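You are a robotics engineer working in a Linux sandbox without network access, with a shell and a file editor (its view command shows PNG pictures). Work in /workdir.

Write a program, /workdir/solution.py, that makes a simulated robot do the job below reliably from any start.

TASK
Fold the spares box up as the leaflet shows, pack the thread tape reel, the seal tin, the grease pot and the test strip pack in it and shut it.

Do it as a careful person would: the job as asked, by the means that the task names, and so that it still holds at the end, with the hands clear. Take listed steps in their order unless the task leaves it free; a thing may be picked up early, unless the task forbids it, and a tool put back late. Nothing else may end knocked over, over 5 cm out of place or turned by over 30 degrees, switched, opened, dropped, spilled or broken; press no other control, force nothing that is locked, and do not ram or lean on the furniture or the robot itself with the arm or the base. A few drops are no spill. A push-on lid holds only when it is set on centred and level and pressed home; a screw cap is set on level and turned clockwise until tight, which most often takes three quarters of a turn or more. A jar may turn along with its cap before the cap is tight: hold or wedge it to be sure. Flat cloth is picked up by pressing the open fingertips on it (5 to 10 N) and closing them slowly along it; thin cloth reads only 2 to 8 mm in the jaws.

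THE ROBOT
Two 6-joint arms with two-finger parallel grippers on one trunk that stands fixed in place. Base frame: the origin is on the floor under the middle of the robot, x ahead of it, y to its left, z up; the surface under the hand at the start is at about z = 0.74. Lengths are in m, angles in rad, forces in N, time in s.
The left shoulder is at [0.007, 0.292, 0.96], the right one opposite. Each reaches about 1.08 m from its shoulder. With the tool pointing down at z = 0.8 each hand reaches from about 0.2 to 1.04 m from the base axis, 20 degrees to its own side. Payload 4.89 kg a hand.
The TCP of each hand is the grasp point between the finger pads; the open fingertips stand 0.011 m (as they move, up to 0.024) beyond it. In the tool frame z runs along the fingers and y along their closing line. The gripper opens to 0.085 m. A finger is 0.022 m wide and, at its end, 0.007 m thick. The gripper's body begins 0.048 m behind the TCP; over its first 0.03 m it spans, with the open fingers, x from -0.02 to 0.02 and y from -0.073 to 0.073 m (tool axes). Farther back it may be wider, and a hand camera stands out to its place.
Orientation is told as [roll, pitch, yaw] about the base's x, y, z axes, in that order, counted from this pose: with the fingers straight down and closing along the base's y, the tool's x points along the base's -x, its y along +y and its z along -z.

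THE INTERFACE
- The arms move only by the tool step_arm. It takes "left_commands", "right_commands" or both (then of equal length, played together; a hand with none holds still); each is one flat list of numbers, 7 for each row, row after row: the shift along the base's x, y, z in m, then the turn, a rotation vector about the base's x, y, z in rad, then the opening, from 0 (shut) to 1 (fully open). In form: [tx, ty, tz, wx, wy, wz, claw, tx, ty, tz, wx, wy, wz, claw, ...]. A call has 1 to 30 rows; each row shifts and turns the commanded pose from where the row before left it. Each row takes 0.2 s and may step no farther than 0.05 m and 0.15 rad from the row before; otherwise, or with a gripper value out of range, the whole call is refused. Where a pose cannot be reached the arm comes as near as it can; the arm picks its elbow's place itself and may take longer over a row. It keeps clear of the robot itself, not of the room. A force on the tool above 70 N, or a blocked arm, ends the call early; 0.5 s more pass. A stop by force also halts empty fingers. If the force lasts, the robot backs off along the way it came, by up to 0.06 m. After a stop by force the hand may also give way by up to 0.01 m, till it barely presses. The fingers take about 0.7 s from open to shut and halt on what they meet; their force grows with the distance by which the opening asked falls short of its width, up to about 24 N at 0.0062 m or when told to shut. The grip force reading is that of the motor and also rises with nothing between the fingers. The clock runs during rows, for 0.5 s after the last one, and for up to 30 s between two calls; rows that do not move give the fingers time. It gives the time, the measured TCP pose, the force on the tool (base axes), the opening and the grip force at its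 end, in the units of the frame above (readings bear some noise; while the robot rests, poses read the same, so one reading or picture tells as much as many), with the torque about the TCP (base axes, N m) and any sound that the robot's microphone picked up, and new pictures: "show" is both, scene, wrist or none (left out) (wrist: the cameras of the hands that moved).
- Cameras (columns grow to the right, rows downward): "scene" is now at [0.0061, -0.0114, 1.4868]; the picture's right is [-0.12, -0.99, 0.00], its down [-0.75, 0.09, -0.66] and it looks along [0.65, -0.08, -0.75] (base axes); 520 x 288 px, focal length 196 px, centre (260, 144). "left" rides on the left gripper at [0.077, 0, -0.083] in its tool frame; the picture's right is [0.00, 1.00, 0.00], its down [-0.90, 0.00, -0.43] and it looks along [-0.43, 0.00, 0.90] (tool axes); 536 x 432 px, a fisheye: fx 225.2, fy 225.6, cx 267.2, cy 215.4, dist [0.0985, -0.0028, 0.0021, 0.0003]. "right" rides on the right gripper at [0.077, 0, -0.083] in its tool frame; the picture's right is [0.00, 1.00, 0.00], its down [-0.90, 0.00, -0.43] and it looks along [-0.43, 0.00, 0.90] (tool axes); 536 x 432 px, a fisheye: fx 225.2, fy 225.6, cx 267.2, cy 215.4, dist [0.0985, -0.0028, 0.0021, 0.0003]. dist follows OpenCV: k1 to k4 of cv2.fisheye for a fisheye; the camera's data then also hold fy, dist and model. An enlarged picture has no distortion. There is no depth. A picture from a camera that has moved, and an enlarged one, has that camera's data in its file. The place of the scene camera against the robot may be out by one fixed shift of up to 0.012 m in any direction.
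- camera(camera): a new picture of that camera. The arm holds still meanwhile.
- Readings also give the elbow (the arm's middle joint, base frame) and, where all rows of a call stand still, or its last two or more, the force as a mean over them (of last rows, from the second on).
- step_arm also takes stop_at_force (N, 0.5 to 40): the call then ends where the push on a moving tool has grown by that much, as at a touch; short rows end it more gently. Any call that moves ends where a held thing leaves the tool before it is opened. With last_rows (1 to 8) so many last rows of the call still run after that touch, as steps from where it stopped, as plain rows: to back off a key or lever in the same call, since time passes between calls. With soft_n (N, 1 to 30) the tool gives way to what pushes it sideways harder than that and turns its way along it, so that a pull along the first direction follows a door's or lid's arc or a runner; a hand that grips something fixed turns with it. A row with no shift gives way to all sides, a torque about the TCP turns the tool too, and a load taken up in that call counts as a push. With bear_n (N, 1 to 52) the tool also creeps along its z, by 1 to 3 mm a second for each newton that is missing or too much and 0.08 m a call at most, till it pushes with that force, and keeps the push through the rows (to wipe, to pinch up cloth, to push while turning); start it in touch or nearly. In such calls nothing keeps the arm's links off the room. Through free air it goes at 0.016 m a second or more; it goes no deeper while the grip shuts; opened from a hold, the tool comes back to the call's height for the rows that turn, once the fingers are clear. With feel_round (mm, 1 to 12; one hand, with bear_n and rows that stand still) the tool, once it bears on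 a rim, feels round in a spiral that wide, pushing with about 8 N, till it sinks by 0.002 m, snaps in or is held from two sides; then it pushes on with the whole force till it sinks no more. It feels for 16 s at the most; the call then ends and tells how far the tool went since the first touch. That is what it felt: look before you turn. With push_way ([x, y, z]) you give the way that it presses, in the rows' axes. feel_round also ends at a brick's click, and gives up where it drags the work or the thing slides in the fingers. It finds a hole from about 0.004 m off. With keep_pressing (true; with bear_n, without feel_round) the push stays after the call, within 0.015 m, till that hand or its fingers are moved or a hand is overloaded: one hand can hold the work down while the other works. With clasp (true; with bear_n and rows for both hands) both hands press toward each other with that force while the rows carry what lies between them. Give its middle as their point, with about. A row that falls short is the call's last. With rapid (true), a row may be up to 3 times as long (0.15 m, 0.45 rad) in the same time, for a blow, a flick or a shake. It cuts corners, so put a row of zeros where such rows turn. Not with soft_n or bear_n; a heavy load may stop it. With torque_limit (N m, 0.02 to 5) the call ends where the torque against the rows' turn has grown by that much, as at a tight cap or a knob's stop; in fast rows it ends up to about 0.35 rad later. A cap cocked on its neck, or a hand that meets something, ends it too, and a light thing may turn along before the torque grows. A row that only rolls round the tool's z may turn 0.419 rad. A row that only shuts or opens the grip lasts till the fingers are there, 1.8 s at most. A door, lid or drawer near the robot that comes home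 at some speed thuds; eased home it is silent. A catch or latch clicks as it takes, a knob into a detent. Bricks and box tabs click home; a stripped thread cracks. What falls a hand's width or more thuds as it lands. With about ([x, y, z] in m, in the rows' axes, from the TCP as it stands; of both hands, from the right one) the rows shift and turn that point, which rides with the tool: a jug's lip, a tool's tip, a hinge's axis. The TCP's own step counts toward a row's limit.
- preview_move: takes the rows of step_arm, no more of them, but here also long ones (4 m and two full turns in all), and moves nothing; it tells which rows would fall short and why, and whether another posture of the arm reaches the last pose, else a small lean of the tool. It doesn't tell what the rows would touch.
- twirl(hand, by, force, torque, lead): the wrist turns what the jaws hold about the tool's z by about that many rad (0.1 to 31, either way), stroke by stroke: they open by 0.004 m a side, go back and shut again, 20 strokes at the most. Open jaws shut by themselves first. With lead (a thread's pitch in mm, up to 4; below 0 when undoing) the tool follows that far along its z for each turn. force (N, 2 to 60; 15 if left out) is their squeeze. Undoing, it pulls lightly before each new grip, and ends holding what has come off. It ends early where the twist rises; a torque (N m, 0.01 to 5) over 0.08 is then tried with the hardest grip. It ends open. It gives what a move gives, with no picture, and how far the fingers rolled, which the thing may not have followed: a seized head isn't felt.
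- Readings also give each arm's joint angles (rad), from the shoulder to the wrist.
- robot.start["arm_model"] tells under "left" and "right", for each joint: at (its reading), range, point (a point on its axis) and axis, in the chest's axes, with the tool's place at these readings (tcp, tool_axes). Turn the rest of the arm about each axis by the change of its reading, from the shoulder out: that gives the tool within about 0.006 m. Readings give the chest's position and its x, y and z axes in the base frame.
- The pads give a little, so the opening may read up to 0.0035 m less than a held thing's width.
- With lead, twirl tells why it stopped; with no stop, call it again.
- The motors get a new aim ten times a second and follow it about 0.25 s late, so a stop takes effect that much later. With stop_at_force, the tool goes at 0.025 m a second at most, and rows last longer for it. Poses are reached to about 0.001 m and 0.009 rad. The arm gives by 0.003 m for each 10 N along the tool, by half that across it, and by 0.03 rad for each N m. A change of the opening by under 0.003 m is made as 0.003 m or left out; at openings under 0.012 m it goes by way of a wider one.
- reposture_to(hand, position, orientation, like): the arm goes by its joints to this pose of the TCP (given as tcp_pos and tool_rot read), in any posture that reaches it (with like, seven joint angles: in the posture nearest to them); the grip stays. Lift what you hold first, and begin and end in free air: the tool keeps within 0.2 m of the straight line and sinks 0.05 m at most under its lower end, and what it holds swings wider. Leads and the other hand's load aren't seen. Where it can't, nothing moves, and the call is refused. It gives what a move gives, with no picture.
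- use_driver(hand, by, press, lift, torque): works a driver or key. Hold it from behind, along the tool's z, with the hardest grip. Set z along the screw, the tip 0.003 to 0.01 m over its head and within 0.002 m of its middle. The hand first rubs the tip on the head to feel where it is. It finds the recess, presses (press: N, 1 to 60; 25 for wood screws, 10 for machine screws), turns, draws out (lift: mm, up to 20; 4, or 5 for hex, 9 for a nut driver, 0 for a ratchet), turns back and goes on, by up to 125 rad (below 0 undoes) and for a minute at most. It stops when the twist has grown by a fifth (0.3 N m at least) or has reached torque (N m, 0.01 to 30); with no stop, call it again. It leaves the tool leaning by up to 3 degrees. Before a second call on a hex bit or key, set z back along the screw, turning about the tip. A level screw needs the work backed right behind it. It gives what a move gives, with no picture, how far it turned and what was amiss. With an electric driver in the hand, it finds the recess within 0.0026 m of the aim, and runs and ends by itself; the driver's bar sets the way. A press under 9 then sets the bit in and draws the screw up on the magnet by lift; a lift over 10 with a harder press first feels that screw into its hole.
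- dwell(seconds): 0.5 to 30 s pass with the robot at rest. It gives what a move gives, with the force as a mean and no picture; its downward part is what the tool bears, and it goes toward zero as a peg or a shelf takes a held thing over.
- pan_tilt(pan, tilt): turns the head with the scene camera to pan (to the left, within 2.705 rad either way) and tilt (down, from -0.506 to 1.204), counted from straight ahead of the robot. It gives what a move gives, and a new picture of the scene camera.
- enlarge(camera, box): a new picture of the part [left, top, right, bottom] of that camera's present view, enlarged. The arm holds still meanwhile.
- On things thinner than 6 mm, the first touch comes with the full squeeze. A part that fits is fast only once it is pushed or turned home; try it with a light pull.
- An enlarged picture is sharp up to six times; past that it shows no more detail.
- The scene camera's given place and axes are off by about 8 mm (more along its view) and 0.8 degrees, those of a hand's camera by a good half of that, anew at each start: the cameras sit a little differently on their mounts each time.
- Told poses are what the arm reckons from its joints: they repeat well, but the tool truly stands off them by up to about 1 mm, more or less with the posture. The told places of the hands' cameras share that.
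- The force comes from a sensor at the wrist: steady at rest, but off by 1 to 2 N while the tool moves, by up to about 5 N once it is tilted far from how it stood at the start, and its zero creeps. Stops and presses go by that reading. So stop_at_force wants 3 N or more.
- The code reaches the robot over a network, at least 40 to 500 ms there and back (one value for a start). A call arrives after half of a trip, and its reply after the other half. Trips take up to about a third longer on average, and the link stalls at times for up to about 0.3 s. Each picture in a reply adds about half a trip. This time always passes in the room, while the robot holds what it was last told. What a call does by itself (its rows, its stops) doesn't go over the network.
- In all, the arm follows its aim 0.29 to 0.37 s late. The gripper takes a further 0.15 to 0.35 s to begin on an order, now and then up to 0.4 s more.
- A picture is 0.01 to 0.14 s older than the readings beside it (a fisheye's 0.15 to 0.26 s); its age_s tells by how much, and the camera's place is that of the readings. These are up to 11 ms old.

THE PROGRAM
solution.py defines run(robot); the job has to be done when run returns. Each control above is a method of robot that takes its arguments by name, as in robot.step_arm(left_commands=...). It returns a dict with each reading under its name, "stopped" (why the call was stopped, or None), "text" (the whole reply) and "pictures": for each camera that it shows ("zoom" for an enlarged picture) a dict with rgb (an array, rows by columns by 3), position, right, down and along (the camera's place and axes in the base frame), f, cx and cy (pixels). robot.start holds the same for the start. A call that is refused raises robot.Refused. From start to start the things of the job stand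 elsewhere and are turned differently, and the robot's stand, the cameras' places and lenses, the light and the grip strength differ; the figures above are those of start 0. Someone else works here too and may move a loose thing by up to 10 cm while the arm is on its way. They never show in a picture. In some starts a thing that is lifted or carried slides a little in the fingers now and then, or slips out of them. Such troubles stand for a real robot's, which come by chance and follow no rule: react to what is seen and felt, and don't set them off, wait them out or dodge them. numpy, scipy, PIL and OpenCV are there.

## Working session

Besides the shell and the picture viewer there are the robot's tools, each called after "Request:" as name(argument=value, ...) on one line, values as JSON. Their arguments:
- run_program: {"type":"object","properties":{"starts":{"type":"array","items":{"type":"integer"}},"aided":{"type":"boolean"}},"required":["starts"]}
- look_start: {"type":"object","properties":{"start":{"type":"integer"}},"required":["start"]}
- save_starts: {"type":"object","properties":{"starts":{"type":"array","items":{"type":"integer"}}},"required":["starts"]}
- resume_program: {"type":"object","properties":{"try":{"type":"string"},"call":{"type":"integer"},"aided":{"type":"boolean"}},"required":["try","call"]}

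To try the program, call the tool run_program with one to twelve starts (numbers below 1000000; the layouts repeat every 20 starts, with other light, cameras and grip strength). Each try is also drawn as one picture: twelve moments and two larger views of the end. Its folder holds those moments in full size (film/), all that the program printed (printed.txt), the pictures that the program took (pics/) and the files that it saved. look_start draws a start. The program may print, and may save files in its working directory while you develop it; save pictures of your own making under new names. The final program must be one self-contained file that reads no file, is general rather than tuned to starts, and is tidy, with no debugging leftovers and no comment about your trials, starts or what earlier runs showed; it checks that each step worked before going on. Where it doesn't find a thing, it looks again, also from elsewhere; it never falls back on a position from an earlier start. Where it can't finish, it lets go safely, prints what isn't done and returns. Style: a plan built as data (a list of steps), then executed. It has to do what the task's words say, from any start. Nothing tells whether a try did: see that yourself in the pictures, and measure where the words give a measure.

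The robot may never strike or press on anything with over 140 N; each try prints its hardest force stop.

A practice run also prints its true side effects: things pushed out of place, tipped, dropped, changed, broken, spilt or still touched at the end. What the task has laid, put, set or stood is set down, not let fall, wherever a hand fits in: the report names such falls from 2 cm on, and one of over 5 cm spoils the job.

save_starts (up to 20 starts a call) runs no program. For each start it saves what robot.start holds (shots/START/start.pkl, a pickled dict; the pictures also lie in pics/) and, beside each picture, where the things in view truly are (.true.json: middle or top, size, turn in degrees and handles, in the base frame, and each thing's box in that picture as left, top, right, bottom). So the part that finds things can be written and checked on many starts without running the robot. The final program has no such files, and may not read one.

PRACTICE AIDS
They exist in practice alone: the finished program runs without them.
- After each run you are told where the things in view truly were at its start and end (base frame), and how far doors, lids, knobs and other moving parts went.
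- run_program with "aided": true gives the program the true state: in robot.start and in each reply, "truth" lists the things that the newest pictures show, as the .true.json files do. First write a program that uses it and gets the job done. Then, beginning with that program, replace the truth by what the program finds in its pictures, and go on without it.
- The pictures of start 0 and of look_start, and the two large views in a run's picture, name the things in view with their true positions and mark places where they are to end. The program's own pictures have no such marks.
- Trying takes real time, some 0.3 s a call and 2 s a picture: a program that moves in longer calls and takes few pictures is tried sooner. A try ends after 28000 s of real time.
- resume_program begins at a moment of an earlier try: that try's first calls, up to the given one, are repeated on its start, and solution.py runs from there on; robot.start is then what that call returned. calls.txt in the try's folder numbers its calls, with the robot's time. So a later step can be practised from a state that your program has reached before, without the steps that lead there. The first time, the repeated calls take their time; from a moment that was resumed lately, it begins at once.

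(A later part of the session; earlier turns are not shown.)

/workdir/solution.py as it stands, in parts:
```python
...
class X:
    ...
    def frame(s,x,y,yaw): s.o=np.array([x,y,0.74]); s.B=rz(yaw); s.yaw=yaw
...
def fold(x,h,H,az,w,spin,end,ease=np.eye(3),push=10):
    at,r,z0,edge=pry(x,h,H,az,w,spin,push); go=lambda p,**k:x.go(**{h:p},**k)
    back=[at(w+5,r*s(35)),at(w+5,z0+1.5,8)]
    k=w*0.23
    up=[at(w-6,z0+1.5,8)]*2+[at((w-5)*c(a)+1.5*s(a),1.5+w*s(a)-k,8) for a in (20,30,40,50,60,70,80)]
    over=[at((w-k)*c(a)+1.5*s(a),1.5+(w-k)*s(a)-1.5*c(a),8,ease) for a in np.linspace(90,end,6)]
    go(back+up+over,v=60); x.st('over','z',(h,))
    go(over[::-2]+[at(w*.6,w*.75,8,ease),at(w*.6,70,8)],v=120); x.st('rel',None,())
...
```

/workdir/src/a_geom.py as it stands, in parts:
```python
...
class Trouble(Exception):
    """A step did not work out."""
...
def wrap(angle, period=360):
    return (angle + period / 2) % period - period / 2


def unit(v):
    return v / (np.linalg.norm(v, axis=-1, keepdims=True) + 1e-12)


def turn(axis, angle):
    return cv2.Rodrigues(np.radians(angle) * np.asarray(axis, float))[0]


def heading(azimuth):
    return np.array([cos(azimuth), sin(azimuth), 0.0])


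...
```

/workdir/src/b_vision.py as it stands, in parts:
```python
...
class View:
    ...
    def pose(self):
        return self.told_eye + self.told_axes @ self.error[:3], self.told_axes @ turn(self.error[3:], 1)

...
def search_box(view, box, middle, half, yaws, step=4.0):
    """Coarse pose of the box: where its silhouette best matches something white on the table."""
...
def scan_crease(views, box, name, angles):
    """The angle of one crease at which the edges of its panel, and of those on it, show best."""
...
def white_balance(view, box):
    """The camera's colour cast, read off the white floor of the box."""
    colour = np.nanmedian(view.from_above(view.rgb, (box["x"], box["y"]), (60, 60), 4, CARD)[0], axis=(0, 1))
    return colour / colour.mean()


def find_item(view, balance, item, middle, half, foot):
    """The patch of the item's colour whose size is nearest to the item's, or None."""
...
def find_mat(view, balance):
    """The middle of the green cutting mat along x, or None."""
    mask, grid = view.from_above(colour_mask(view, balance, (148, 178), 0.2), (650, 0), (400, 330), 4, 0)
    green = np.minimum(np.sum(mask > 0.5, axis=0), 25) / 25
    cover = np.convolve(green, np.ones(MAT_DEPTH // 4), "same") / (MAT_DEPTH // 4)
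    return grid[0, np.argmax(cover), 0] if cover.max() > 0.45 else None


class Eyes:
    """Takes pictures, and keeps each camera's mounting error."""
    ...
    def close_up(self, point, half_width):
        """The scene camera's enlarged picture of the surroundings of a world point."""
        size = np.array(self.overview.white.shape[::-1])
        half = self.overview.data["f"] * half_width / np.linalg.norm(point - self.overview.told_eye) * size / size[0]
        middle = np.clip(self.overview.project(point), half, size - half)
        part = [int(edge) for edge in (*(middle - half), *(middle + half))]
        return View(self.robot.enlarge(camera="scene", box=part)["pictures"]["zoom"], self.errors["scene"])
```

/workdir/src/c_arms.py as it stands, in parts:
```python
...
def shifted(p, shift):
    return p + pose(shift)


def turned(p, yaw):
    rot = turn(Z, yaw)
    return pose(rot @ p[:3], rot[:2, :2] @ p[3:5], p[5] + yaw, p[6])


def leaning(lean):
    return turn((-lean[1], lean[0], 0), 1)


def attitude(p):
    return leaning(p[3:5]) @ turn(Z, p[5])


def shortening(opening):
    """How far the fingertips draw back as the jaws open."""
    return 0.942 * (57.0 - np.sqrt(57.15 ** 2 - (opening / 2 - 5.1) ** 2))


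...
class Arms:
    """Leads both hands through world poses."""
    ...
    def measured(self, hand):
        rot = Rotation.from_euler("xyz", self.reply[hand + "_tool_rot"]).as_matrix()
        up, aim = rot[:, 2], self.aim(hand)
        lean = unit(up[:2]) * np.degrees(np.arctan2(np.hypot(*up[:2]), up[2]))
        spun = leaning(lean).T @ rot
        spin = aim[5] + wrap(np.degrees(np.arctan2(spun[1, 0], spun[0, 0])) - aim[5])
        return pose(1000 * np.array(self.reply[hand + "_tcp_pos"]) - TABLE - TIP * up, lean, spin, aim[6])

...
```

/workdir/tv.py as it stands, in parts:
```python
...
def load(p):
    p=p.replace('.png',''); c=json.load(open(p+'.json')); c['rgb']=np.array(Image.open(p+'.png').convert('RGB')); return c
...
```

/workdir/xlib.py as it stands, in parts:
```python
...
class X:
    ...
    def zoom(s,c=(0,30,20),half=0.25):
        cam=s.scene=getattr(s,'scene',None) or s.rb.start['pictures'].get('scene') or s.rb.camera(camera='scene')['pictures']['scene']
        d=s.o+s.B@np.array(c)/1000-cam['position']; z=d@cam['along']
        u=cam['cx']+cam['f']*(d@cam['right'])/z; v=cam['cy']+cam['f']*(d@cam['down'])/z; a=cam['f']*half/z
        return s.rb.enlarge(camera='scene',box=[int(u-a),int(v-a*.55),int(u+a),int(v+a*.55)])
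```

```bash
cd /workdir && cat > src/d_job.py <<'EOF'

# ------------------------------------------------------------------------------ the work place

Hold = namedtuple("Hold", "hand y lean")
ASIDE = {"left": pose((0, 300, 170), (0, 15), -90), "right": pose((0, -190, 130), (0, -15), 90)}
ROUGH_POSE = {"x": 30, "y": 30, "yaw": 10}
NEAR_POSE = {"x": 8, "y": 8, "yaw": 3}
MIDDLE = 59.0


class Job:
    """What is known of the box and the spares, and moves and looks in the box's frame."""

    def __init__(self, robot):
        self.arms, self.eyes = Arms(robot), Eyes(robot)
        self.box = dict.fromkeys(("x", "y", "yaw", *PANELS), 0.0)
        self.balance = np.ones(3)
        self.spares, self.bends = {}, {}
        self.goal = self.held = self.carried = None

    def world(self, p):
        return shifted(turned(p, self.box["yaw"]), (self.box["x"], self.box["y"], 0))

    def local(self, p):
        return turned(shifted(p, (-self.box["x"], -self.box["y"], 0)), -self.box["yaw"])

    def point(self, x, y, z):
        return self.world(pose((x, y, z)))[:3]

    def aim(self, hand):
        return self.local(self.arms.aim(hand))

    def tip(self, hand):
        return self.local(self.arms.measured(hand))[:3]

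    def force(self, hand):
        return np.array(self.arms.reply[hand + "_contact_force"]) @ turn(Z, self.box["yaw"])

    def move(self, paths, **how):
        return self.arms.follow({hand: [self.world(p) for p in path] for hand, path in paths.items()}, **how)

    def go(self, hand, path, **how):
        return self.move({hand: path}, **how)

    def travel(self, targets, height=78):
        """Take hands straight up, across and straight down to their targets."""
        def raised(p):
            return shifted(p, max(height - p[2], 0) * Z)

        self.move({hand: [raised(self.aim(hand)), raised(p), p] for hand, p in targets.items()})

    def hold(self, hold):
        """Pin the card to the table with one hand's shut fingers, or with none."""
        if hold == self.held:
            return
        if self.held and (not hold or hold.hand != self.held.hand):
            self.travel({self.held.hand: ASIDE[self.held.hand]})
        self.held = None
        if hold:
            side = SIDE[hold.hand]
            above = pose((0, hold.y, 20), (0, side * hold.lean), -90 * side)
            self.travel({hold.hand: above})
            self.go(hold.hand, [shifted(above, (-5, 0, -30))], speed=30)
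            if self.force(hold.hand)[2] < 20 or self.tip(hold.hand)[2] > 13:
                raise Trouble("the holding hand did not come to rest on the card")
            self.held = hold
            self.look()

    def find_box(self, middle, half, yaws=range(-180, 180, 5)):
        """Search an enlarged scene picture for the box. Gives the share of its edges that were seen."""
        view = self.eyes.close_up(np.array([*middle, 0]), 1.2 * half + 330)
        self.box, share = fit_box([view], search_box(view, self.box, middle, (half, half), yaws),
                                  ROUGH_POSE, (12, 8, 5, 3))
        return share

    def look(self, *creases):
        """Bring the box's place up to date, and measure the named creases afresh."""
        views = [self.eyes.close_up(self.point(0, MIDDLE, 20), 270), *map(self.eyes.view, HANDS)]
        self.box, share = fit_box(views, self.box, NEAR_POSE, (8, 5, 3))
        if share < 0.3:
            self.find_box((self.box["x"], self.box["y"]), 140, self.box["yaw"] + np.arange(-45, 46, 3))
            self.box = fit_box(views, self.box, NEAR_POSE)[0]
        for name in creases:
            self.box[name] = scan_crease(views, self.box, name, range(-3, 125, 3))
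        folded = {name: 4 for name in PANELS if self.box[name] > 15}
        self.box, share = fit_box(views, self.box, {**NEAR_POSE, **folded}, (4, 3, 2))
        if share < 0.3:
            raise Trouble("the box does not look as it should")

    def check(self, wanted):
        """Look whether each crease stands within its wanted range of angles."""
        self.box.update({name: np.mean(limits) for name, limits in wanted.items()})
        self.look(*wanted)
        for name, (low, high) in wanted.items():
            if not low <= self.box[name] <= high:
                raise Trouble(f"the {name} stands at {self.box[name]:.0f} degrees")


# ------------------------------------------------------------------------------ getting ready

def survey(job):
    """Find the blank, the spares and the mat, and choose a spot with room to fold."""
    if job.find_box((640, 30), 260) < 0.15:
        raise Trouble("the flat box was not found")
    middle = job.point(0, MIDDLE, 0)
    job.balance = white_balance(job.eyes.overview, job.box)
    for name in ITEMS:
        find_spare(job, name)
    tray = np.mean([seen.point for seen in job.spares.values()], axis=0)
    mat = find_mat(job.eyes.overview, job.balance) or middle[0]
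    x = np.clip(620, mat - 35, mat + 35)
    job.goal = np.array([x, max(30, tray[1] + np.sqrt(max(460 ** 2 - (x - tray[0]) ** 2, 0))), 0])


def square_up(job):
    """Drag and turn the blank under a fingertip of each hand, till its lid points to the left.

    The card slips under the fingers, so they go farther than it has to.
    """
    def fingers(places):
        return {hand: [pose(middle + turn(Z, yaw) @ (0, reach, z), lean) for middle, yaw, z in places]
                for hand, reach, lean in (("left", 141, 15 * heading(150)), ("right", -154, 12 * heading(-135)))}

    for _ in range(8):
        middle, yaw = job.point(0, MIDDLE, 0), wrap(job.box["yaw"])
        if abs(yaw) < 6 and np.linalg.norm(job.goal - middle) < 20:
            return
        swing = np.clip(-yaw, -72, 72)
        first, last = np.clip((yaw - 0.17 * swing, yaw + 1.17 * swing), -110, 60)
        end = middle + (job.goal - middle) / 0.88
        job.arms.follow(fingers([(middle, first, 70)]))
        job.find_box(middle[:2], 160)
        if np.linalg.norm(job.point(0, MIDDLE, 0) - middle) < 20 and abs(wrap(job.box["yaw"] - yaw)) < 8:
            job.arms.follow(fingers([(middle, first, 12)]))
            job.arms.follow(fingers([(middle, first, -8)]), speed=30, wait=0.2)
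            job.arms.follow(fingers([(end, a, -8) for a in np.linspace(first, last, 12)]), speed=120)
            job.arms.follow(fingers([(end, last, 70)]))
            job.find_box(end[:2], 160)
    raise Trouble("the blank could not be turned square")


def calibrate(job):
    """See the flat blank from five places, which gives its exact pose and each camera's error."""
    views = []
    for x, y, z, lean, spin, opening in ((60, 150, 160, 0, 0, FULL_OPENING), (0, 120, 130, 15, -110, 0)):
        job.move({hand: [pose((x, MIDDLE + side * y, z), (0, side * lean), side * spin, opening)]
                  for hand, side in SIDE.items()}, wait=0.4)
        views += map(job.eyes.view, HANDS)
    job.find_box((job.box["x"], job.box["y"]), 140)
    scene, errors = job.eyes.close_up(job.point(0, MIDDLE, 0), 280), job.eyes.errors
    box = search_box(views[0], job.box, (job.box["x"], job.box["y"]), (50, 50), [job.box["yaw"]])
    errors["scene"][:3] += np.array([box["x"] - job.box["x"], box["y"] - job.box["y"], 0]) @ scene.told_axes
    job.box, share = fit_box([*views, scene], box, ROUGH_POSE, (16, 12, 8, 5, 3, 3, 2), list(errors.values()))
    if share < 0.55:
        for error in errors.values():
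            error[:] = 0
        raise Trouble("the cameras do not agree on where the blank lies")


# ------------------------------------------------------------------------------ folding

class Crease(namedtuple("Crease", "x y azimuth spin")):
    """Poses of shut fingers whose side works on a panel; flat, the panel lies toward `azimuth`."""

    def at(self, out, z, tilt=0.0, ease=(0, 0), opening=0.0):
        """The fingers' inner corner `out` beyond the crease and at height z, leaning outward by `tilt`."""
        way = heading(self.azimuth)
        lean = tilt * way[:2] + ease
        return pose((self.x, self.y, z) + out * way + FINGER * leaning(lean) @ way, lean, self.spin, opening)

    def arc(self, radius, angles, tilt=0.0, ease=(0, 0)):
        """The corner on the panel's outer face as that swings through the angles."""
        half = CARD / 2
        return [self.at(r * cos(a) + half * sin(a), half + r * sin(a) - half * cos(a), tilt, ease)
                for r, a in np.broadcast(radius, angles)]


def bend_for(job, name, bend):
    """Card springs back, so it is bent past its place; farther each time that it came back too far."""
    job.bends[name] = job.bends[name] + 9 * (job.box[name] > 0.3 * bend) if name in job.bends else bend
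    return job.bends[name]


def pry(job, hand, crease, width):
    """Get a flat panel's edge off the table: press on its cut edge and take it up by friction."""
    at, way, bite = crease.at, heading(crease.azimuth), 8.0
    idle = job.force(hand)
    job.go(hand, [at(width + 8, -2.2)], speed=25, wait=0.2)
    table = job.tip(hand)[2] - 0.3
    # An arm that pulls toward its own shoulder rides up as it gives.
    outward = job.tip(hand) - job.local(pose((0, SIDE[hand] * SHOULDER, 0)))[:3]
    ride = 0.33 * bite * way @ unit(outward)
    z = table - max(ride, ride / 2)
    approach, edge = [at(width + 7, table), at(width, table)], width
    for _ in range(3):
        radius = edge - bite
        job.go(hand, approach + [at(radius, z, 2)], speed=30, wait=0.4)
        approach, edge = [], (job.tip(hand) - at(0, 0)[:3]) @ way
        if (job.force(hand) - idle) @ way > 14.5:
            break
    job.go(hand, [at(radius, z + 1, 2), at(radius, z + 3, 2)], speed=10)
    job.go(hand, [shifted(p, (z + 1.4) * Z) for p in crease.arc(radius, np.linspace(4.5, 36, 8), 2)], speed=25, wait=0.2)
    job.go(hand, [at(width + 3, radius * sin(36))], speed=60)


def fold_panel(job, name, hand, crease, width, bend, ease):
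    """Raise a panel off the table, bend it over and wait for the crease to set."""
    at, radius = crease.at, 0.73 * width
    bend = bend_for(job, name, bend)
    job.travel({hand: at(width + 8, 20)})
    job.go(hand, [at(width + 8, 8)], wait=0.2)
    if job.box[name] < 10:
        pry(job, hand, crease, width)
    under = [at(width + 5, 1.6), at(width - 3, 1.6)]
    up = [at((width - 3) * cos(a) + 1.5 * sin(a), 1.5 + width * (sin(a) - 0.2)) for a in range(20, 61, 10)]
    job.go(hand, under + up + crease.arc(radius, np.linspace(90, bend, 6), ease=ease), speed=60, wait=4.6)
    job.go(hand, crease.arc(radius, np.linspace(bend, 0.37 * bend, 6), ease=ease) + [at(width, 80, ease=ease)], speed=100)


def fold_ear(job, name, hand, corner, bend):
    """Sweep an ear round its upright crease; `corner` gives the signs of x and y there."""
    (sx, sy), radius = corner, 36.0
    slope = job.box[PANELS[name].parent] + 3
    pivot = np.array([sx * HALF_WIDTH, sy * 68, 0]) + 6 * sx * cos(slope) * X
    upright = pose(9 * Z, (0, 8 * SIDE[hand]), 0 if hand == "left" else 90)

    def at(angle):
        along = sy * cos(angle) * Y - sx * sin(slope) * sin(angle) * X
        normal = sy * sin(angle) * Y + sx * sin(slope) * cos(angle) * X
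        clearance = CARD / 2 + np.abs(normal @ attitude(upright)[:, :2]) @ (FINGER, FINGER + 1)
        return shifted(upright, pivot + radius * along + clearance * normal)

    bend = bend_for(job, name, bend)
    job.travel({hand: shifted(at(0), 22 * sx * X)})
    job.go(hand, [at(a) for a in np.linspace(0, bend, 11)], speed=70, wait=3.6)
    back = [at(a) for a in np.linspace(bend, 0.4 * bend, 6)]
    job.go(hand, back + [shifted(back[-1], 72 * Z)], speed=100)


def raise_front_wall(job):
    """Lift the front wall by the corner that the creased inner wall makes, and push it upright."""
    front = Crease(0, -HALF_DEPTH, -90, 90)
    job.travel({"right": front.at(88, 6)})
    job.go("right", [front.at(62, -0.3), front.at(47, -0.6)], speed=40, wait=0.2)
    job.go("right", front.arc(47, (10, 20, 30, 40)), speed=30)
    job.go("right", [front.at(20, 32), front.at(4, 32)], speed=40, wait=1)
    job.go("right", [front.at(30, 27), front.at(70, 30, 10), front.at(95, 60, 20)], speed=80)


def jaws(outer, inner):
    """The open right hand astride the front wall; its fingertips as (beyond the crease, height)."""
    (out, z), (across, rise) = np.mean([outer, inner], axis=0), np.subtract(inner, outer)
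    opening = np.hypot(across, rise)
    p = pose((-30, -HALF_DEPTH - out, z), (-8, -np.degrees(np.arctan2(rise, -across))), 0, opening)
    p[5] = p[4] / 14
    return shifted(p, -shortening(opening) * attitude(p)[:, 2])


def roll_over(job):
    """One finger backs the front wall while the other curls the inner wall down over the ears;
    then the left hand presses on the wall top, so that the tabs drop into their slots."""
    job.travel({"right": jaws((85, 35), (53, 73))}, height=60)
    job.go("right", [jaws((65, 22), (36, 63)), jaws((30, 25), (1, 66))], speed=60)
    job.go("right", [jaws((5, 33), (-24, 72)), jaws((3, 31), (-29, 61)),
                     jaws((1, 30), (-31, 52)), jaws((0, 27), (-30, 42))], speed=30, rate=20)
    job.go("right", [jaws((0, 24), (-25, 32)), jaws((0, 22), (-19, 25)),
                     jaws((0, 19), (-13, 20)), jaws((1, 15), (-7, 15))], speed=15, rate=20, wait=0.6)
    job.held, job.arms.clicks = None, 0
    presser = pose((55, -67, 70), (10, 0), -170)
    job.travel({"left": shifted(job.aim("left"), (45, 10, 95))})
    job.go("left", [shifted(presser, (15, 67, 15)), presser])
    job.go("left", [shifted(presser, -34 * Z)], speed=25, wait=0.2)
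    job.go("right", [jaws((6, 15), (-13, 15))], wait=1.0)
    job.travel(ASIDE)


def raise_back_wall(job):
    """Lift the lid by a wing, then push from behind till the back wall stands against the ears."""
    def wing(angle, opening=0.0, back=0.0):
        p = pose((0, HALF_DEPTH, 1.5) + turn(X, angle) @ (-76, 115, 15), (3, 25 - angle), -90, opening)
        return shifted(p, back * attitude(p)[:, 2])

    if job.box["back wall"] < 18:
        job.travel({"left": wing(0, 30, 60)})
        job.go("left", [wing(0, 30)], speed=100)
        job.go("left", [wing(0)], wait=0.8)
        job.go("left", [wing(a) for a in range(5, 56, 5)], rate=30, wait=1.0)
        job.go("left", [wing(a) for a in range(50, 24, -5)], rate=30)
        job.go("left", [wing(25, 30)], wait=0.6)
        job.go("left", [wing(25, 30, 70), BACK.at(200, 150, 30)])
        job.check({"back wall": (15, 45)})
    job.go("left", [BACK.at(200, 150, 30), BACK.at(200, 35, 30), BACK.at(155, 38, 35)])
    job.go("left", BACK.arc((150, 148, 145, 130, 110, 90, 75), (25, 40, 55, 68, 80, 86, 91), 35), speed=120, wait=3)
    job.go("left", BACK.arc((110, 145, 160, 220), (75, 55, 33, 30), 35), speed=150)


BACK = Crease(0, HALF_DEPTH, 90, -90)


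# ------------------------------------------------------------------------------ packing

TRAY = 4.0
GRIP_HEIGHT = 8.0


def find_spare(job, name):
    """Look for a spare where it was last seen, then over the whole right half of the table."""
    def views():
        if name in job.spares:
            yield job.eyes.close_up(job.spares[name].point, 260), job.spares[name].point
        for point in ((620, -350, 0), (800, -350, 0), (620, -50, 0), (450, -350, 0)):
            yield job.eyes.close_up(np.array(point), 330), point
        for point in ((620, -350, 200), (620, -150, 200)):
            job.travel({"right": job.local(pose(point, opening=FULL_OPENING))})
            yield job.eyes.view("right"), point

    for view, point in views():
        seen = find_item(view, job.balance, ITEMS[name], point[:2], (240, 240), TRAY)
        if seen:
            job.spares[name] = seen
            return seen
    raise Trouble(f"the {name} was not found")


def grip_for(job, name):
    """The right hand on a spare: across the pack's width, or where a round thing has most room."""
    item, seen = ITEMS[name], job.spares[name]
    others = np.array([other.point for n, other in job.spares.items() if n != name])

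    def room(spin):
        tips = seen.point + np.outer((-1, 1), (item.size[0] / 2 + 15) * heading(spin + 90))
        return min(np.linalg.norm(others[:, None] - tips, axis=2).min(), 60) - 0.05 * abs(spin - item.spin)

    spin = max(range(0, 136, 15), key=room) if item.size[0] == item.size[1] else 45 + wrap(seen.yaw - 45, 180)
    return job.local(pose((*seen.point[:2], GRIP_HEIGHT - shortening(item.size[0])), spin=spin))


def opened(p, opening):
    return np.array([*p[:6], opening])


def sight(job, name):
    """Hover over a spare till the hand's camera sees it right below."""
    seen = job.spares[name]
    for _ in range(4):
        job.travel({"right": opened(shifted(grip_for(job, name), 70 * Z), FULL_OPENING)}, height=70)
        job.go("right", [job.aim("right")], wait=0.2)
        closer = find_item(job.eyes.view("right"), job.balance, ITEMS[name], seen.point[:2], (150, 150), TRAY)
        job.spares[name] = closer or find_spare(job, name)
        if closer and np.linalg.norm(closer.point - seen.point) < 15:
            return grip_for(job, name)
        seen = job.spares[name]
    raise Trouble(f"the {name} was not seen from close by")


def set_down(job):
    """Lower the carried spare till it rests on something, let go and rise."""
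    width, above = ITEMS[job.carried].size[0], job.aim("right")
    lowest = GRIP_HEIGHT - TRAY - shortening(width)
    job.go("right", [shifted(above, (lowest - above[2]) * Z)], speed=25, stop_at_force=5)
    free = opened(job.aim("right"), width + 8)
    job.go("right", [free], wait=0.8)
    job.carried = None
    job.go("right", [shifted(free, (75 - free[2]) * Z)], speed=120)


def is_inside(job, seen):
    return seen is not None and np.all(np.abs(job.local(pose(seen.point))[:2]) < (58, 48))


def pack(job, name):
    """Take a spare, carry it low over the front wall and set it down on the box's floor."""
    item = ITEMS[name]
    width = item.size[0]

    def carry(path, **how):
        job.go("right", [opened(p, width - 10) for p in path], **how)
        job.carried = name if abs(job.arms.opening("right") - width) < 6 else None
        if not job.carried:
            raise Trouble(f"the {name} is not in the hand")

    grip = sight(job, name)
    job.go("right", [opened(shifted(grip, z * Z), width + 22) for z in (60, 25)])
    if job.go("right", [opened(grip, width + 22)], speed=25, stop_at_force=6) and job.tip("right")[2] > grip[2] + 4:
        raise Trouble(f"the fingers came down on something by the {name}")
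    carry([grip], wait=0.8)
    carry([shifted(grip, 28 * Z)], speed=80)
    job.look()
    place = pose((*item.place, grip[2]), spin=item.spin)
    before = shifted(place, (0, -HALF_DEPTH - 60 - place[1], 60))
    carry([before if grip[1] < before[1] else shifted(grip, 60 * Z), shifted(place, 60 * Z), shifted(place, 24 * Z)], speed=150)
    set_down(job)
    job.go("right", [opened(job.aim("right"), FULL_OPENING)], wait=0.4)
    seen = find_item(job.eyes.view("right"), job.balance, item, job.point(0, 0, 0)[:2], (100, 100), CARD)
    job.spares[name] = seen or job.spares[name]
    if not is_inside(job, seen):
        raise Trouble(f"the {name} is not seen in the box")


# ------------------------------------------------------------------------------ shutting

def shut(job):
    """Push the lid over against the right hand, tuck its flap in behind the front wall and press it home."""
    def front(out, z, tilt):
        return Crease(0, 0, -90, 90).at(out, z, tilt, opening=51)

    def lid(*angles):
        return [shifted(BACK.arc(26 + 0.35 * a, [90 + a], 35 - 0.08 * a)[0], (0, -0.5, WALL)) for a in angles]

    job.travel({"right": front(110, 70, 35)})
    job.look()
    job.go("right", [front(90, 36, 35), front(72, 36, 35)])
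    if job.box["lid"] < 20:
        upright = BACK.arc((220, 155, 145, 130, 110, 90, 75), (30, 30, 55, 68, 80, 86, 92), 35)
    else:
        upright = BACK.arc((120, 70, 50, 46, 44), (30, 25, 50, 70, 88), 35)
    job.go("left", upright, speed=90)
    job.go("left", lid(10, 20, 30, 40, 50, 60, 67), speed=40, wait=0.2)
    job.go("right", [front(100, 45, 25), front(100, 60, 0)], speed=60)
    job.box["back wall"] = 90
    job.check({"lid": (58, 76)})
    job.go("right", [front(80, 56, 0), front(70, 53, 0), front(58, 55, 20)], speed=30, wait=0.2)
    job.go("left", lid(72, 77), speed=20, wait=0.4)
    job.go("right", [front(85, 60, 25), front(85, 36, 35), front(74, 36, 35)], speed=60)
    job.go("left", lid(83, 89), speed=20, wait=5)
    job.go("left", [BACK.at(-50, 110, 28)], speed=20)
    job.go("right", [front(110, 70, 35)])
    job.move({hand: [ASIDE[hand]] for hand in HANDS}, wait=4)

EOF
cat > src/e_plan.py <<'EOF'

# ------------------------------------------------------------------------------ the plan

# A step is done by `action(job, *arguments)` while `hold` pins the card down. It has worked when
# the creases in `wanted` are seen within their ranges of angles.
Step = namedtuple("Step", "title action arguments hold wanted", defaults=((), None, None))


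def panel_step(name, hold, crease, width, bend, limits, ease=(0, 0)):
    hand = "left" if hold.hand == "right" else "right"
    return Step(f"fold the {name}", fold_panel, (name, hand, crease, width, bend, ease), hold, {name: limits})


def ear_step(name, hold, corner, bend, limits):
    hand = "left" if hold.hand == "right" else "right"
    return Step(f"fold the {name} in", fold_ear, (name, hand, corner, bend), hold, {name: limits})


RIGHT_ON_FLOOR, LEFT_ON_FLOOR = Hold("right", -25, 32), Hold("left", 22, 32)
LEFT_ON_FRONT_WALL, RIGHT_ON_LID, RIGHT_IN_BOX = Hold("left", -89, 32), Hold("right", 156, 28), Hold("right", 5, 28)

PLAN = [
    Step("find the blank and the spares", survey),
    Step("turn the blank square", square_up),
    Step("measure the blank", calibrate),
    panel_step("near side", RIGHT_ON_FLOOR, Crease(-HALF_WIDTH, 18, 180, 0), WALL, 152, (74, 92), (0, 6)),
    panel_step("far side", RIGHT_ON_FLOOR, Crease(HALF_WIDTH, 18, 0, 0), WALL, 152, (74, 92), (0, 6)),
    ear_step("far back ear", RIGHT_ON_FLOOR, (1, 1), 165, (85, 106)),
    ear_step("near back ear", RIGHT_ON_FLOOR, (-1, 1), 165, (85, 106)),
    ear_step("far front ear", LEFT_ON_FLOOR, (1, -1), 148, (68, 94)),
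    ear_step("near front ear", LEFT_ON_FLOOR, (-1, -1), 148, (68, 94)),
    panel_step("inner wall", LEFT_ON_FRONT_WALL, Crease(0, -122, -90, 90), 47.5, 136, (58, 90), (0, -12)),
    Step("raise the front wall", raise_front_wall, (), LEFT_ON_FLOOR, {"front wall": (25, 62)}),
    Step("roll the inner wall over and lock its tabs", roll_over, (), LEFT_ON_FLOOR,
         {"front wall": (82, 96), "wall top": (55, 115), "inner wall": (65, 125)}),
    panel_step("near wing", RIGHT_ON_LID, Crease(-LID_HALF, 200, 180, 0), 35.7, 168, (86, 104), (0, 6)),
    panel_step("far wing", RIGHT_ON_LID, Crease(LID_HALF, 200, 0, 0), 35.7, 168, (86, 104), (0, 6)),
    panel_step("flap", RIGHT_ON_LID, Crease(0, FLAP_CREASE, 90, -90), 38, 114, (50, 76)),
    Step("raise the back wall", raise_back_wall, (), RIGHT_IN_BOX, {"back wall": (25, 60)}),
    *(Step(f"pack the {name}", pack, (name,)) for name in ITEMS),
    Step("shut the lid", shut, (), None, {"back wall": (80, 96), "lid": (84, 100)}),
]
TRIES = 3


def let_go(job):
    """Set down whatever is carried and take both hands off the work."""
    if job.carried:
        set_down(job)
    job.held = None
    ajar = {hand: opened(job.aim(hand), min(job.arms.opening(hand) + 12, FULL_OPENING)) for hand in HANDS}
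    job.move({hand: [p] for hand, p in ajar.items()}, wait=0.6)
    job.move({hand: [shifted(p, max(130 - p[2], 20) * attitude(p)[:, 2])] for hand, p in ajar.items()}, speed=100)
    if job.goal is not None:
        job.travel(ASIDE)


def carry_out(job, step):
    """Do a step and check it, trying again where that fails. Tells whether it worked."""
    for attempt in range(TRIES):
        try:
            if attempt and job.goal is not None:
                job.look()
            job.hold(step.hold)
            step.action(job, *step.arguments)
            if step.wanted:
                job.check(step.wanted)
            return True
        except (Trouble, job.arms.robot.Refused) as trouble:
            print(f"{step.title}: {trouble}")
            try:
                let_go(job)
            except (Trouble, job.arms.robot.Refused) as trouble:
                print(f"letting go: {trouble}")
    return False


def run(robot):
    job = Job(robot)
    for number, step in enumerate(PLAN):
        if not carry_out(job, step):
            print("Not done: " + "; ".join(left.title for left in PLAN[number:]) + ".")
            return
    print("The box is folded, packed and shut.")
EOF
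cat > dbg.py <<'EOF'

# ---- debug wrapper
import pickle, base64
SH={'near side':'LS','far side':'RS','near front ear':'LFE','far front ear':'RFE','near back ear':'LBE','far back ear':'RBE','front wall':'FW','wall top':'WT','inner wall':'IW','back wall':'BW','lid':'LID','near wing':'LW','far wing':'RW','flap':'FL'}
def tname(n): return 'spares box '+n.replace('near','left').replace('far','right').replace('wing','lid wing').replace('flap','lid flap')
LOG=[]; LOOKS=[]; STATES={}
def log(*a): LOG.append(' '.join(map(str,a))); open('log.txt','w').write('\n'.join(LOG)+'\n')
class Spy:
    def __init__(s,rb): s.rb=rb; s.start=rb.start; s.Refused=rb.Refused; s.T={}; s.n=FIRST_CALL; s.t=0; s.seen={}
    def __getattr__(s,k):
        def f(**kw):
            r=getattr(s.rb,k)(**kw); s.n+=1; s.t=r.get('t',s.t)
            for t in r.get('truth',[]): s.T[t['name']]=t; s.seen[t['name']]=s.n
            if k=='step_arm':
                for l in r['text'].split('\n'):
                    if not l.startswith(('stops so','t:','left_','right_','chest','head','left joints','right joints')): log('   |',s.n,l[:160])
            return r
        return f
def truth(job):
    T=job.arms.robot.T
    if 'spares box' not in T: return None
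    b=T['spares box']; return {'x':b['centre'][0]*1000,'y':b['centre'][1]*1000,'yaw':b['yaw'],'floor':0,**{n:T.get(tname(n),{'now':0})['now'] for n in SH}}
def compare(job,tag):
    t,b=truth(job),job.box
    if not t: log(f"  {tag} #{job.arms.robot.n} {b['x']:.1f} {b['y']:.1f} {b['yaw']:.1f}",*[f"{k}={b[n]:.0f}" for n,k in SH.items() if abs(b[n])>3]); return
    log(f"  {tag} #{job.arms.robot.n} at {t['x']:.0f} {t['y']:.0f} {t['yaw']:.0f} err {b['x']-t['x']:.1f} {b['y']-t['y']:.1f} {b['yaw']-t['yaw']:.1f}",*[f"{k}={t[n]:.0f}"+(f"({b[n]:.0f})" if abs(b[n]-t[n])>3.5 else '') for n,k in SH.items() if abs(t[n])>5 or abs(b[n])>5])
def ser(job): return dict(box=job.box,errors=job.eyes.errors,aims=job.arms.aims,balance=job.balance,spares={k:tuple(v) for k,v in job.spares.items()},bends=job.bends,goal=job.goal,held=job.held and tuple(job.held))
_fit=fit_box; SHARES=[]
def fit_box(*a,**k):
    r=_fit(*a,**k); SHARES.append(round(float(r[1]),2)); return r
_look=Job.look
def look(job,*c):
    before=pickle.loads(pickle.dumps(ser(job))); n=job.arms.robot.n; SHARES.clear()
    try: _look(job,*c)
    finally:
        compare(job,f'look{SHARES}'); t=truth(job); LOOKS.append(dict(n=n,before=before,creases=c,truth=t)); pickle.dump(LOOKS,open('looks.pkl','wb'))
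        if OVERRIDE and t:
            bad=[k for k in t if abs(t[k]-job.box[k])>(3 if k in('x','y','yaw') else 6)]
            if bad: log('   OVERRIDE',bad)
            job.box.update({k:t[k] for k in [*bad,*c]})
Job.look=look
_follow=Arms.follow
def follow(s,paths,**k):
    try: return _follow(s,paths,**k)
    finally:
        j=JOB[0]; o=[f"{h[0].upper()}{np.round(j.tip(h),1).tolist()} F{np.round(j.force(h)).astype(int).tolist()} o{s.opening(h):.0f}".replace(', ',',') for h in paths if np.linalg.norm(j.force(h))>3 or np.linalg.norm(j.tip(h)-j.aim(h)[:3])>3 or abs(s.opening(h)-s.aim(h)[6])>2]
        if o: log('     ',f'#{s.robot.n}',*o)
Arms.follow=follow
_carry=carry_out; JOB=[]
def carry_out(job,step):
    i=PLAN.index(step); rb=job.arms.robot; STATES[i]=(rb.n,pickle.dumps(ser(job))); pickle.dump(STATES,open('states.pkl','wb'))
    log(f'STEP {i} {step.title} #{rb.n} t{rb.t:.0f}'); SHARES.clear(); ok=_carry(job,step)
    if not step.wanted: compare(job,f'end{SHARES}')
    if step.action is pack and step.arguments[0] in rb.T:
        n=step.arguments[0]; t=rb.T[n]; p=np.array(t['centre'])*1000-TABLE; log('  item',np.round(job.local(pose(p))[:3]),'tilt',t['tilt'],'yaw',t['yaw'],'seen err',np.round(job.spares[n].point-p)[:2])
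    return ok
def run(robot):
    job=Job.__new__(Job); JOB.append(job); job.__init__(Spy(robot))
    if STATE:
        st=pickle.loads(base64.b64decode(STATE)); job.box=st['box']; job.arms.aims=st['aims']; job.balance=st['balance']; job.bends=st['bends']; job.goal=st['goal']; job.held=st['held'] and Hold(*st['held']); job.spares={k:Sighting(*v) for k,v in st['spares'].items()}
        for k,e in st['errors'].items(): job.eyes.errors[k][:]=e
    for step in PLAN[FIRST:LAST]:
        if not carry_out(job,step): print('FAILED',step.title); return
    print('done',round(job.arms.robot.t))
EOF
cat > mk.py <<'EOF'
"""mk.py final | mk.py dbg [override=0/1] [last=N] [resume=RUNDIR:STEP] [extra=file]"""
import sys,glob,pickle,base64,py_compile
src=''.join(open(f).read() for f in sorted(glob.glob('src/*.py'))); o=dict(a.split('=') for a in sys.argv[2:])
if sys.argv[1]=='dbg':
    first,call,state=0,0,None
    if 'resume' in o:
        d,first=o['resume'].split(':'); first=int(first); call,st=pickle.load(open(glob.glob(f'runs/{d}*/states.pkl')[0],'rb'))[first]; state=base64.b64encode(st); print('resume call',call)
    src+=f"\nOVERRIDE={o.get('override',0)}; FIRST={first}; LAST={o.get('last',None)}; FIRST_CALL={call}; STATE={state!r}\n"+open('dbg.py').read()+(open(o['extra']).read() if 'extra' in o else '')
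open('solution.py','w').write(src); py_compile.compile('solution.py',doraise=True); print(src.count('\n'),'lines')
EOF
python3 mk.py dbg override=1; python3 -m pyflakes solution.py 2>/dev/null | head
```

```text
1049 lines
```

```bash
cd /workdir && cat > mock.py <<'EOF'
import glob,pickle,json,time
from PIL import Image
exec(''.join(open(f).read() for f in sorted(glob.glob('src/*.py'))))
def load(p):
    c=json.load(open(p+'.json')); c['rgb']=np.array(Image.open(p+'.png').convert('RGB')); return c
class Mock:
    class Refused(Exception): pass
    def __init__(s):
        s.start=pickle.load(open('shots/16/start.pkl','rb')); s.r=dict(s.start); s.t=0; s.np=0; s.k={'left':0,'right':0}
    def step_arm(s,**k):
        for h in HANDS:
            rows=np.reshape(k[h+'_commands'],(-1,7)); assert len(rows)<=30
            assert np.linalg.norm(rows[:,:3],axis=1).max()<.05 and np.linalg.norm(rows[:,3:6],axis=1).max()<.15 and 0<=rows[:,6].min() and rows[:,6].max()<=1
            R=Rotation.from_euler('xyz',s.r[h+'_tool_rot'])
            for w in rows[:,3:6]: R=Rotation.from_rotvec(w)*R
            s.r[h+'_tool_rot']=R.as_euler('xyz'); s.r[h+'_tcp_pos']=np.array(s.r[h+'_tcp_pos'])+rows[:,:3].sum(0); s.r[h+'_opening']=rows[-1,6]*.085+.008*(.25<rows[-1,6]<.9)
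            s.r[h+'_contact_force']=[0,0,40 if s.r[h+'_tcp_pos'][2]<.755 else 0]
        s.t+=.2*len(rows)+.8; s.r['stopped']=None; s.r['text']=''; return dict(s.r)
    def camera(s,camera):
        s.np+=1
        if camera=='scene': return s.start
        s.k[camera]+=1; return {'pictures':{camera:load(f'runs/039_start16/pics/00{8 if s.k[camera]==1 else 9}_{camera}')}}
    def enlarge(s,camera,box):
        s.np+=1; assert 0<=box[0]<box[2]<=520 and 0<=box[1]<box[3]<=288,box
        return {'pictures':{'zoom':load(glob.glob('runs/039_start16/pics/*zoom.png')[0][:-4]) if s.t else s.start['pictures']['scene']}}
rb=Mock(); job=Job(rb)
for i,step in enumerate(PLAN):
    t0=time.time()
    if i==3:
        job.look('near side'); print('look',time.time()-t0,job.box['near side']); Job.look=lambda s,*c:setattr(rb,'np',rb.np+3)
        find_item=lambda v,b,it,m,h,f:Sighting(np.array([*m,20]),30,0)
    try:
        job.hold(step.hold); step.action(job,*step.arguments); step.wanted and job.check(step.wanted)
    except Trouble as e: print('Trouble',e)
    print(i,step.title,round(rb.t),rb.np,[round(job.box[k],1) for k in('x','y','yaw')] if i<3 else '',job.goal if i==0 else '',end=' | ')
let_go(job)
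R=turn(X,50)@turn(Y,-8); print(np.degrees(Rotation.from_matrix(R.T@attitude(jaws((0,0),(-cos(50),sin(50))))).as_rotvec()))
EOF
python3 mock.py
```

```text
0 find the blank and the spares 0 6 [np.float64(754.8), np.float64(94.5), np.float64(21.4)] [627.         180.22123615   0.        ] | Trouble the blank could not be turned square
1 turn the blank square 68 21 [np.float64(699.0), np.float64(121.6), np.float64(9.7)]  | 2 measure the blank 74 27 [np.float64(705.1), np.float64(125.7), np.float64(8.3)]  | look 0.2819375991821289 0.0
3 fold the near side 108 36   | 4 fold the far side 136 39   | 5 fold the far back ear in 147 42   | 6 fold the near back ear in 159 45   | 7 fold the far front ear in 180 51   | 8 fold the near front ear in 192 54   | 9 fold the inner wall 223 60   | 10 raise the front wall 239 66   | 11 roll the inner wall over and lock its tabs 265 69   | 12 fold the near wing 299 75   | 13 fold the far wing 327 78   | 14 fold the flap 356 81   | 15 raise the back wall 387 90   | 16 pack the seal tin 410 95   | 17 pack the test strip pack 432 100   | 18 pack the thread tape reel 454 105   | 19 pack the grease pot 475 110   | 20 shut the lid 513 119   | [ 0.2756639   0.98460968 -0.31228526]
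```

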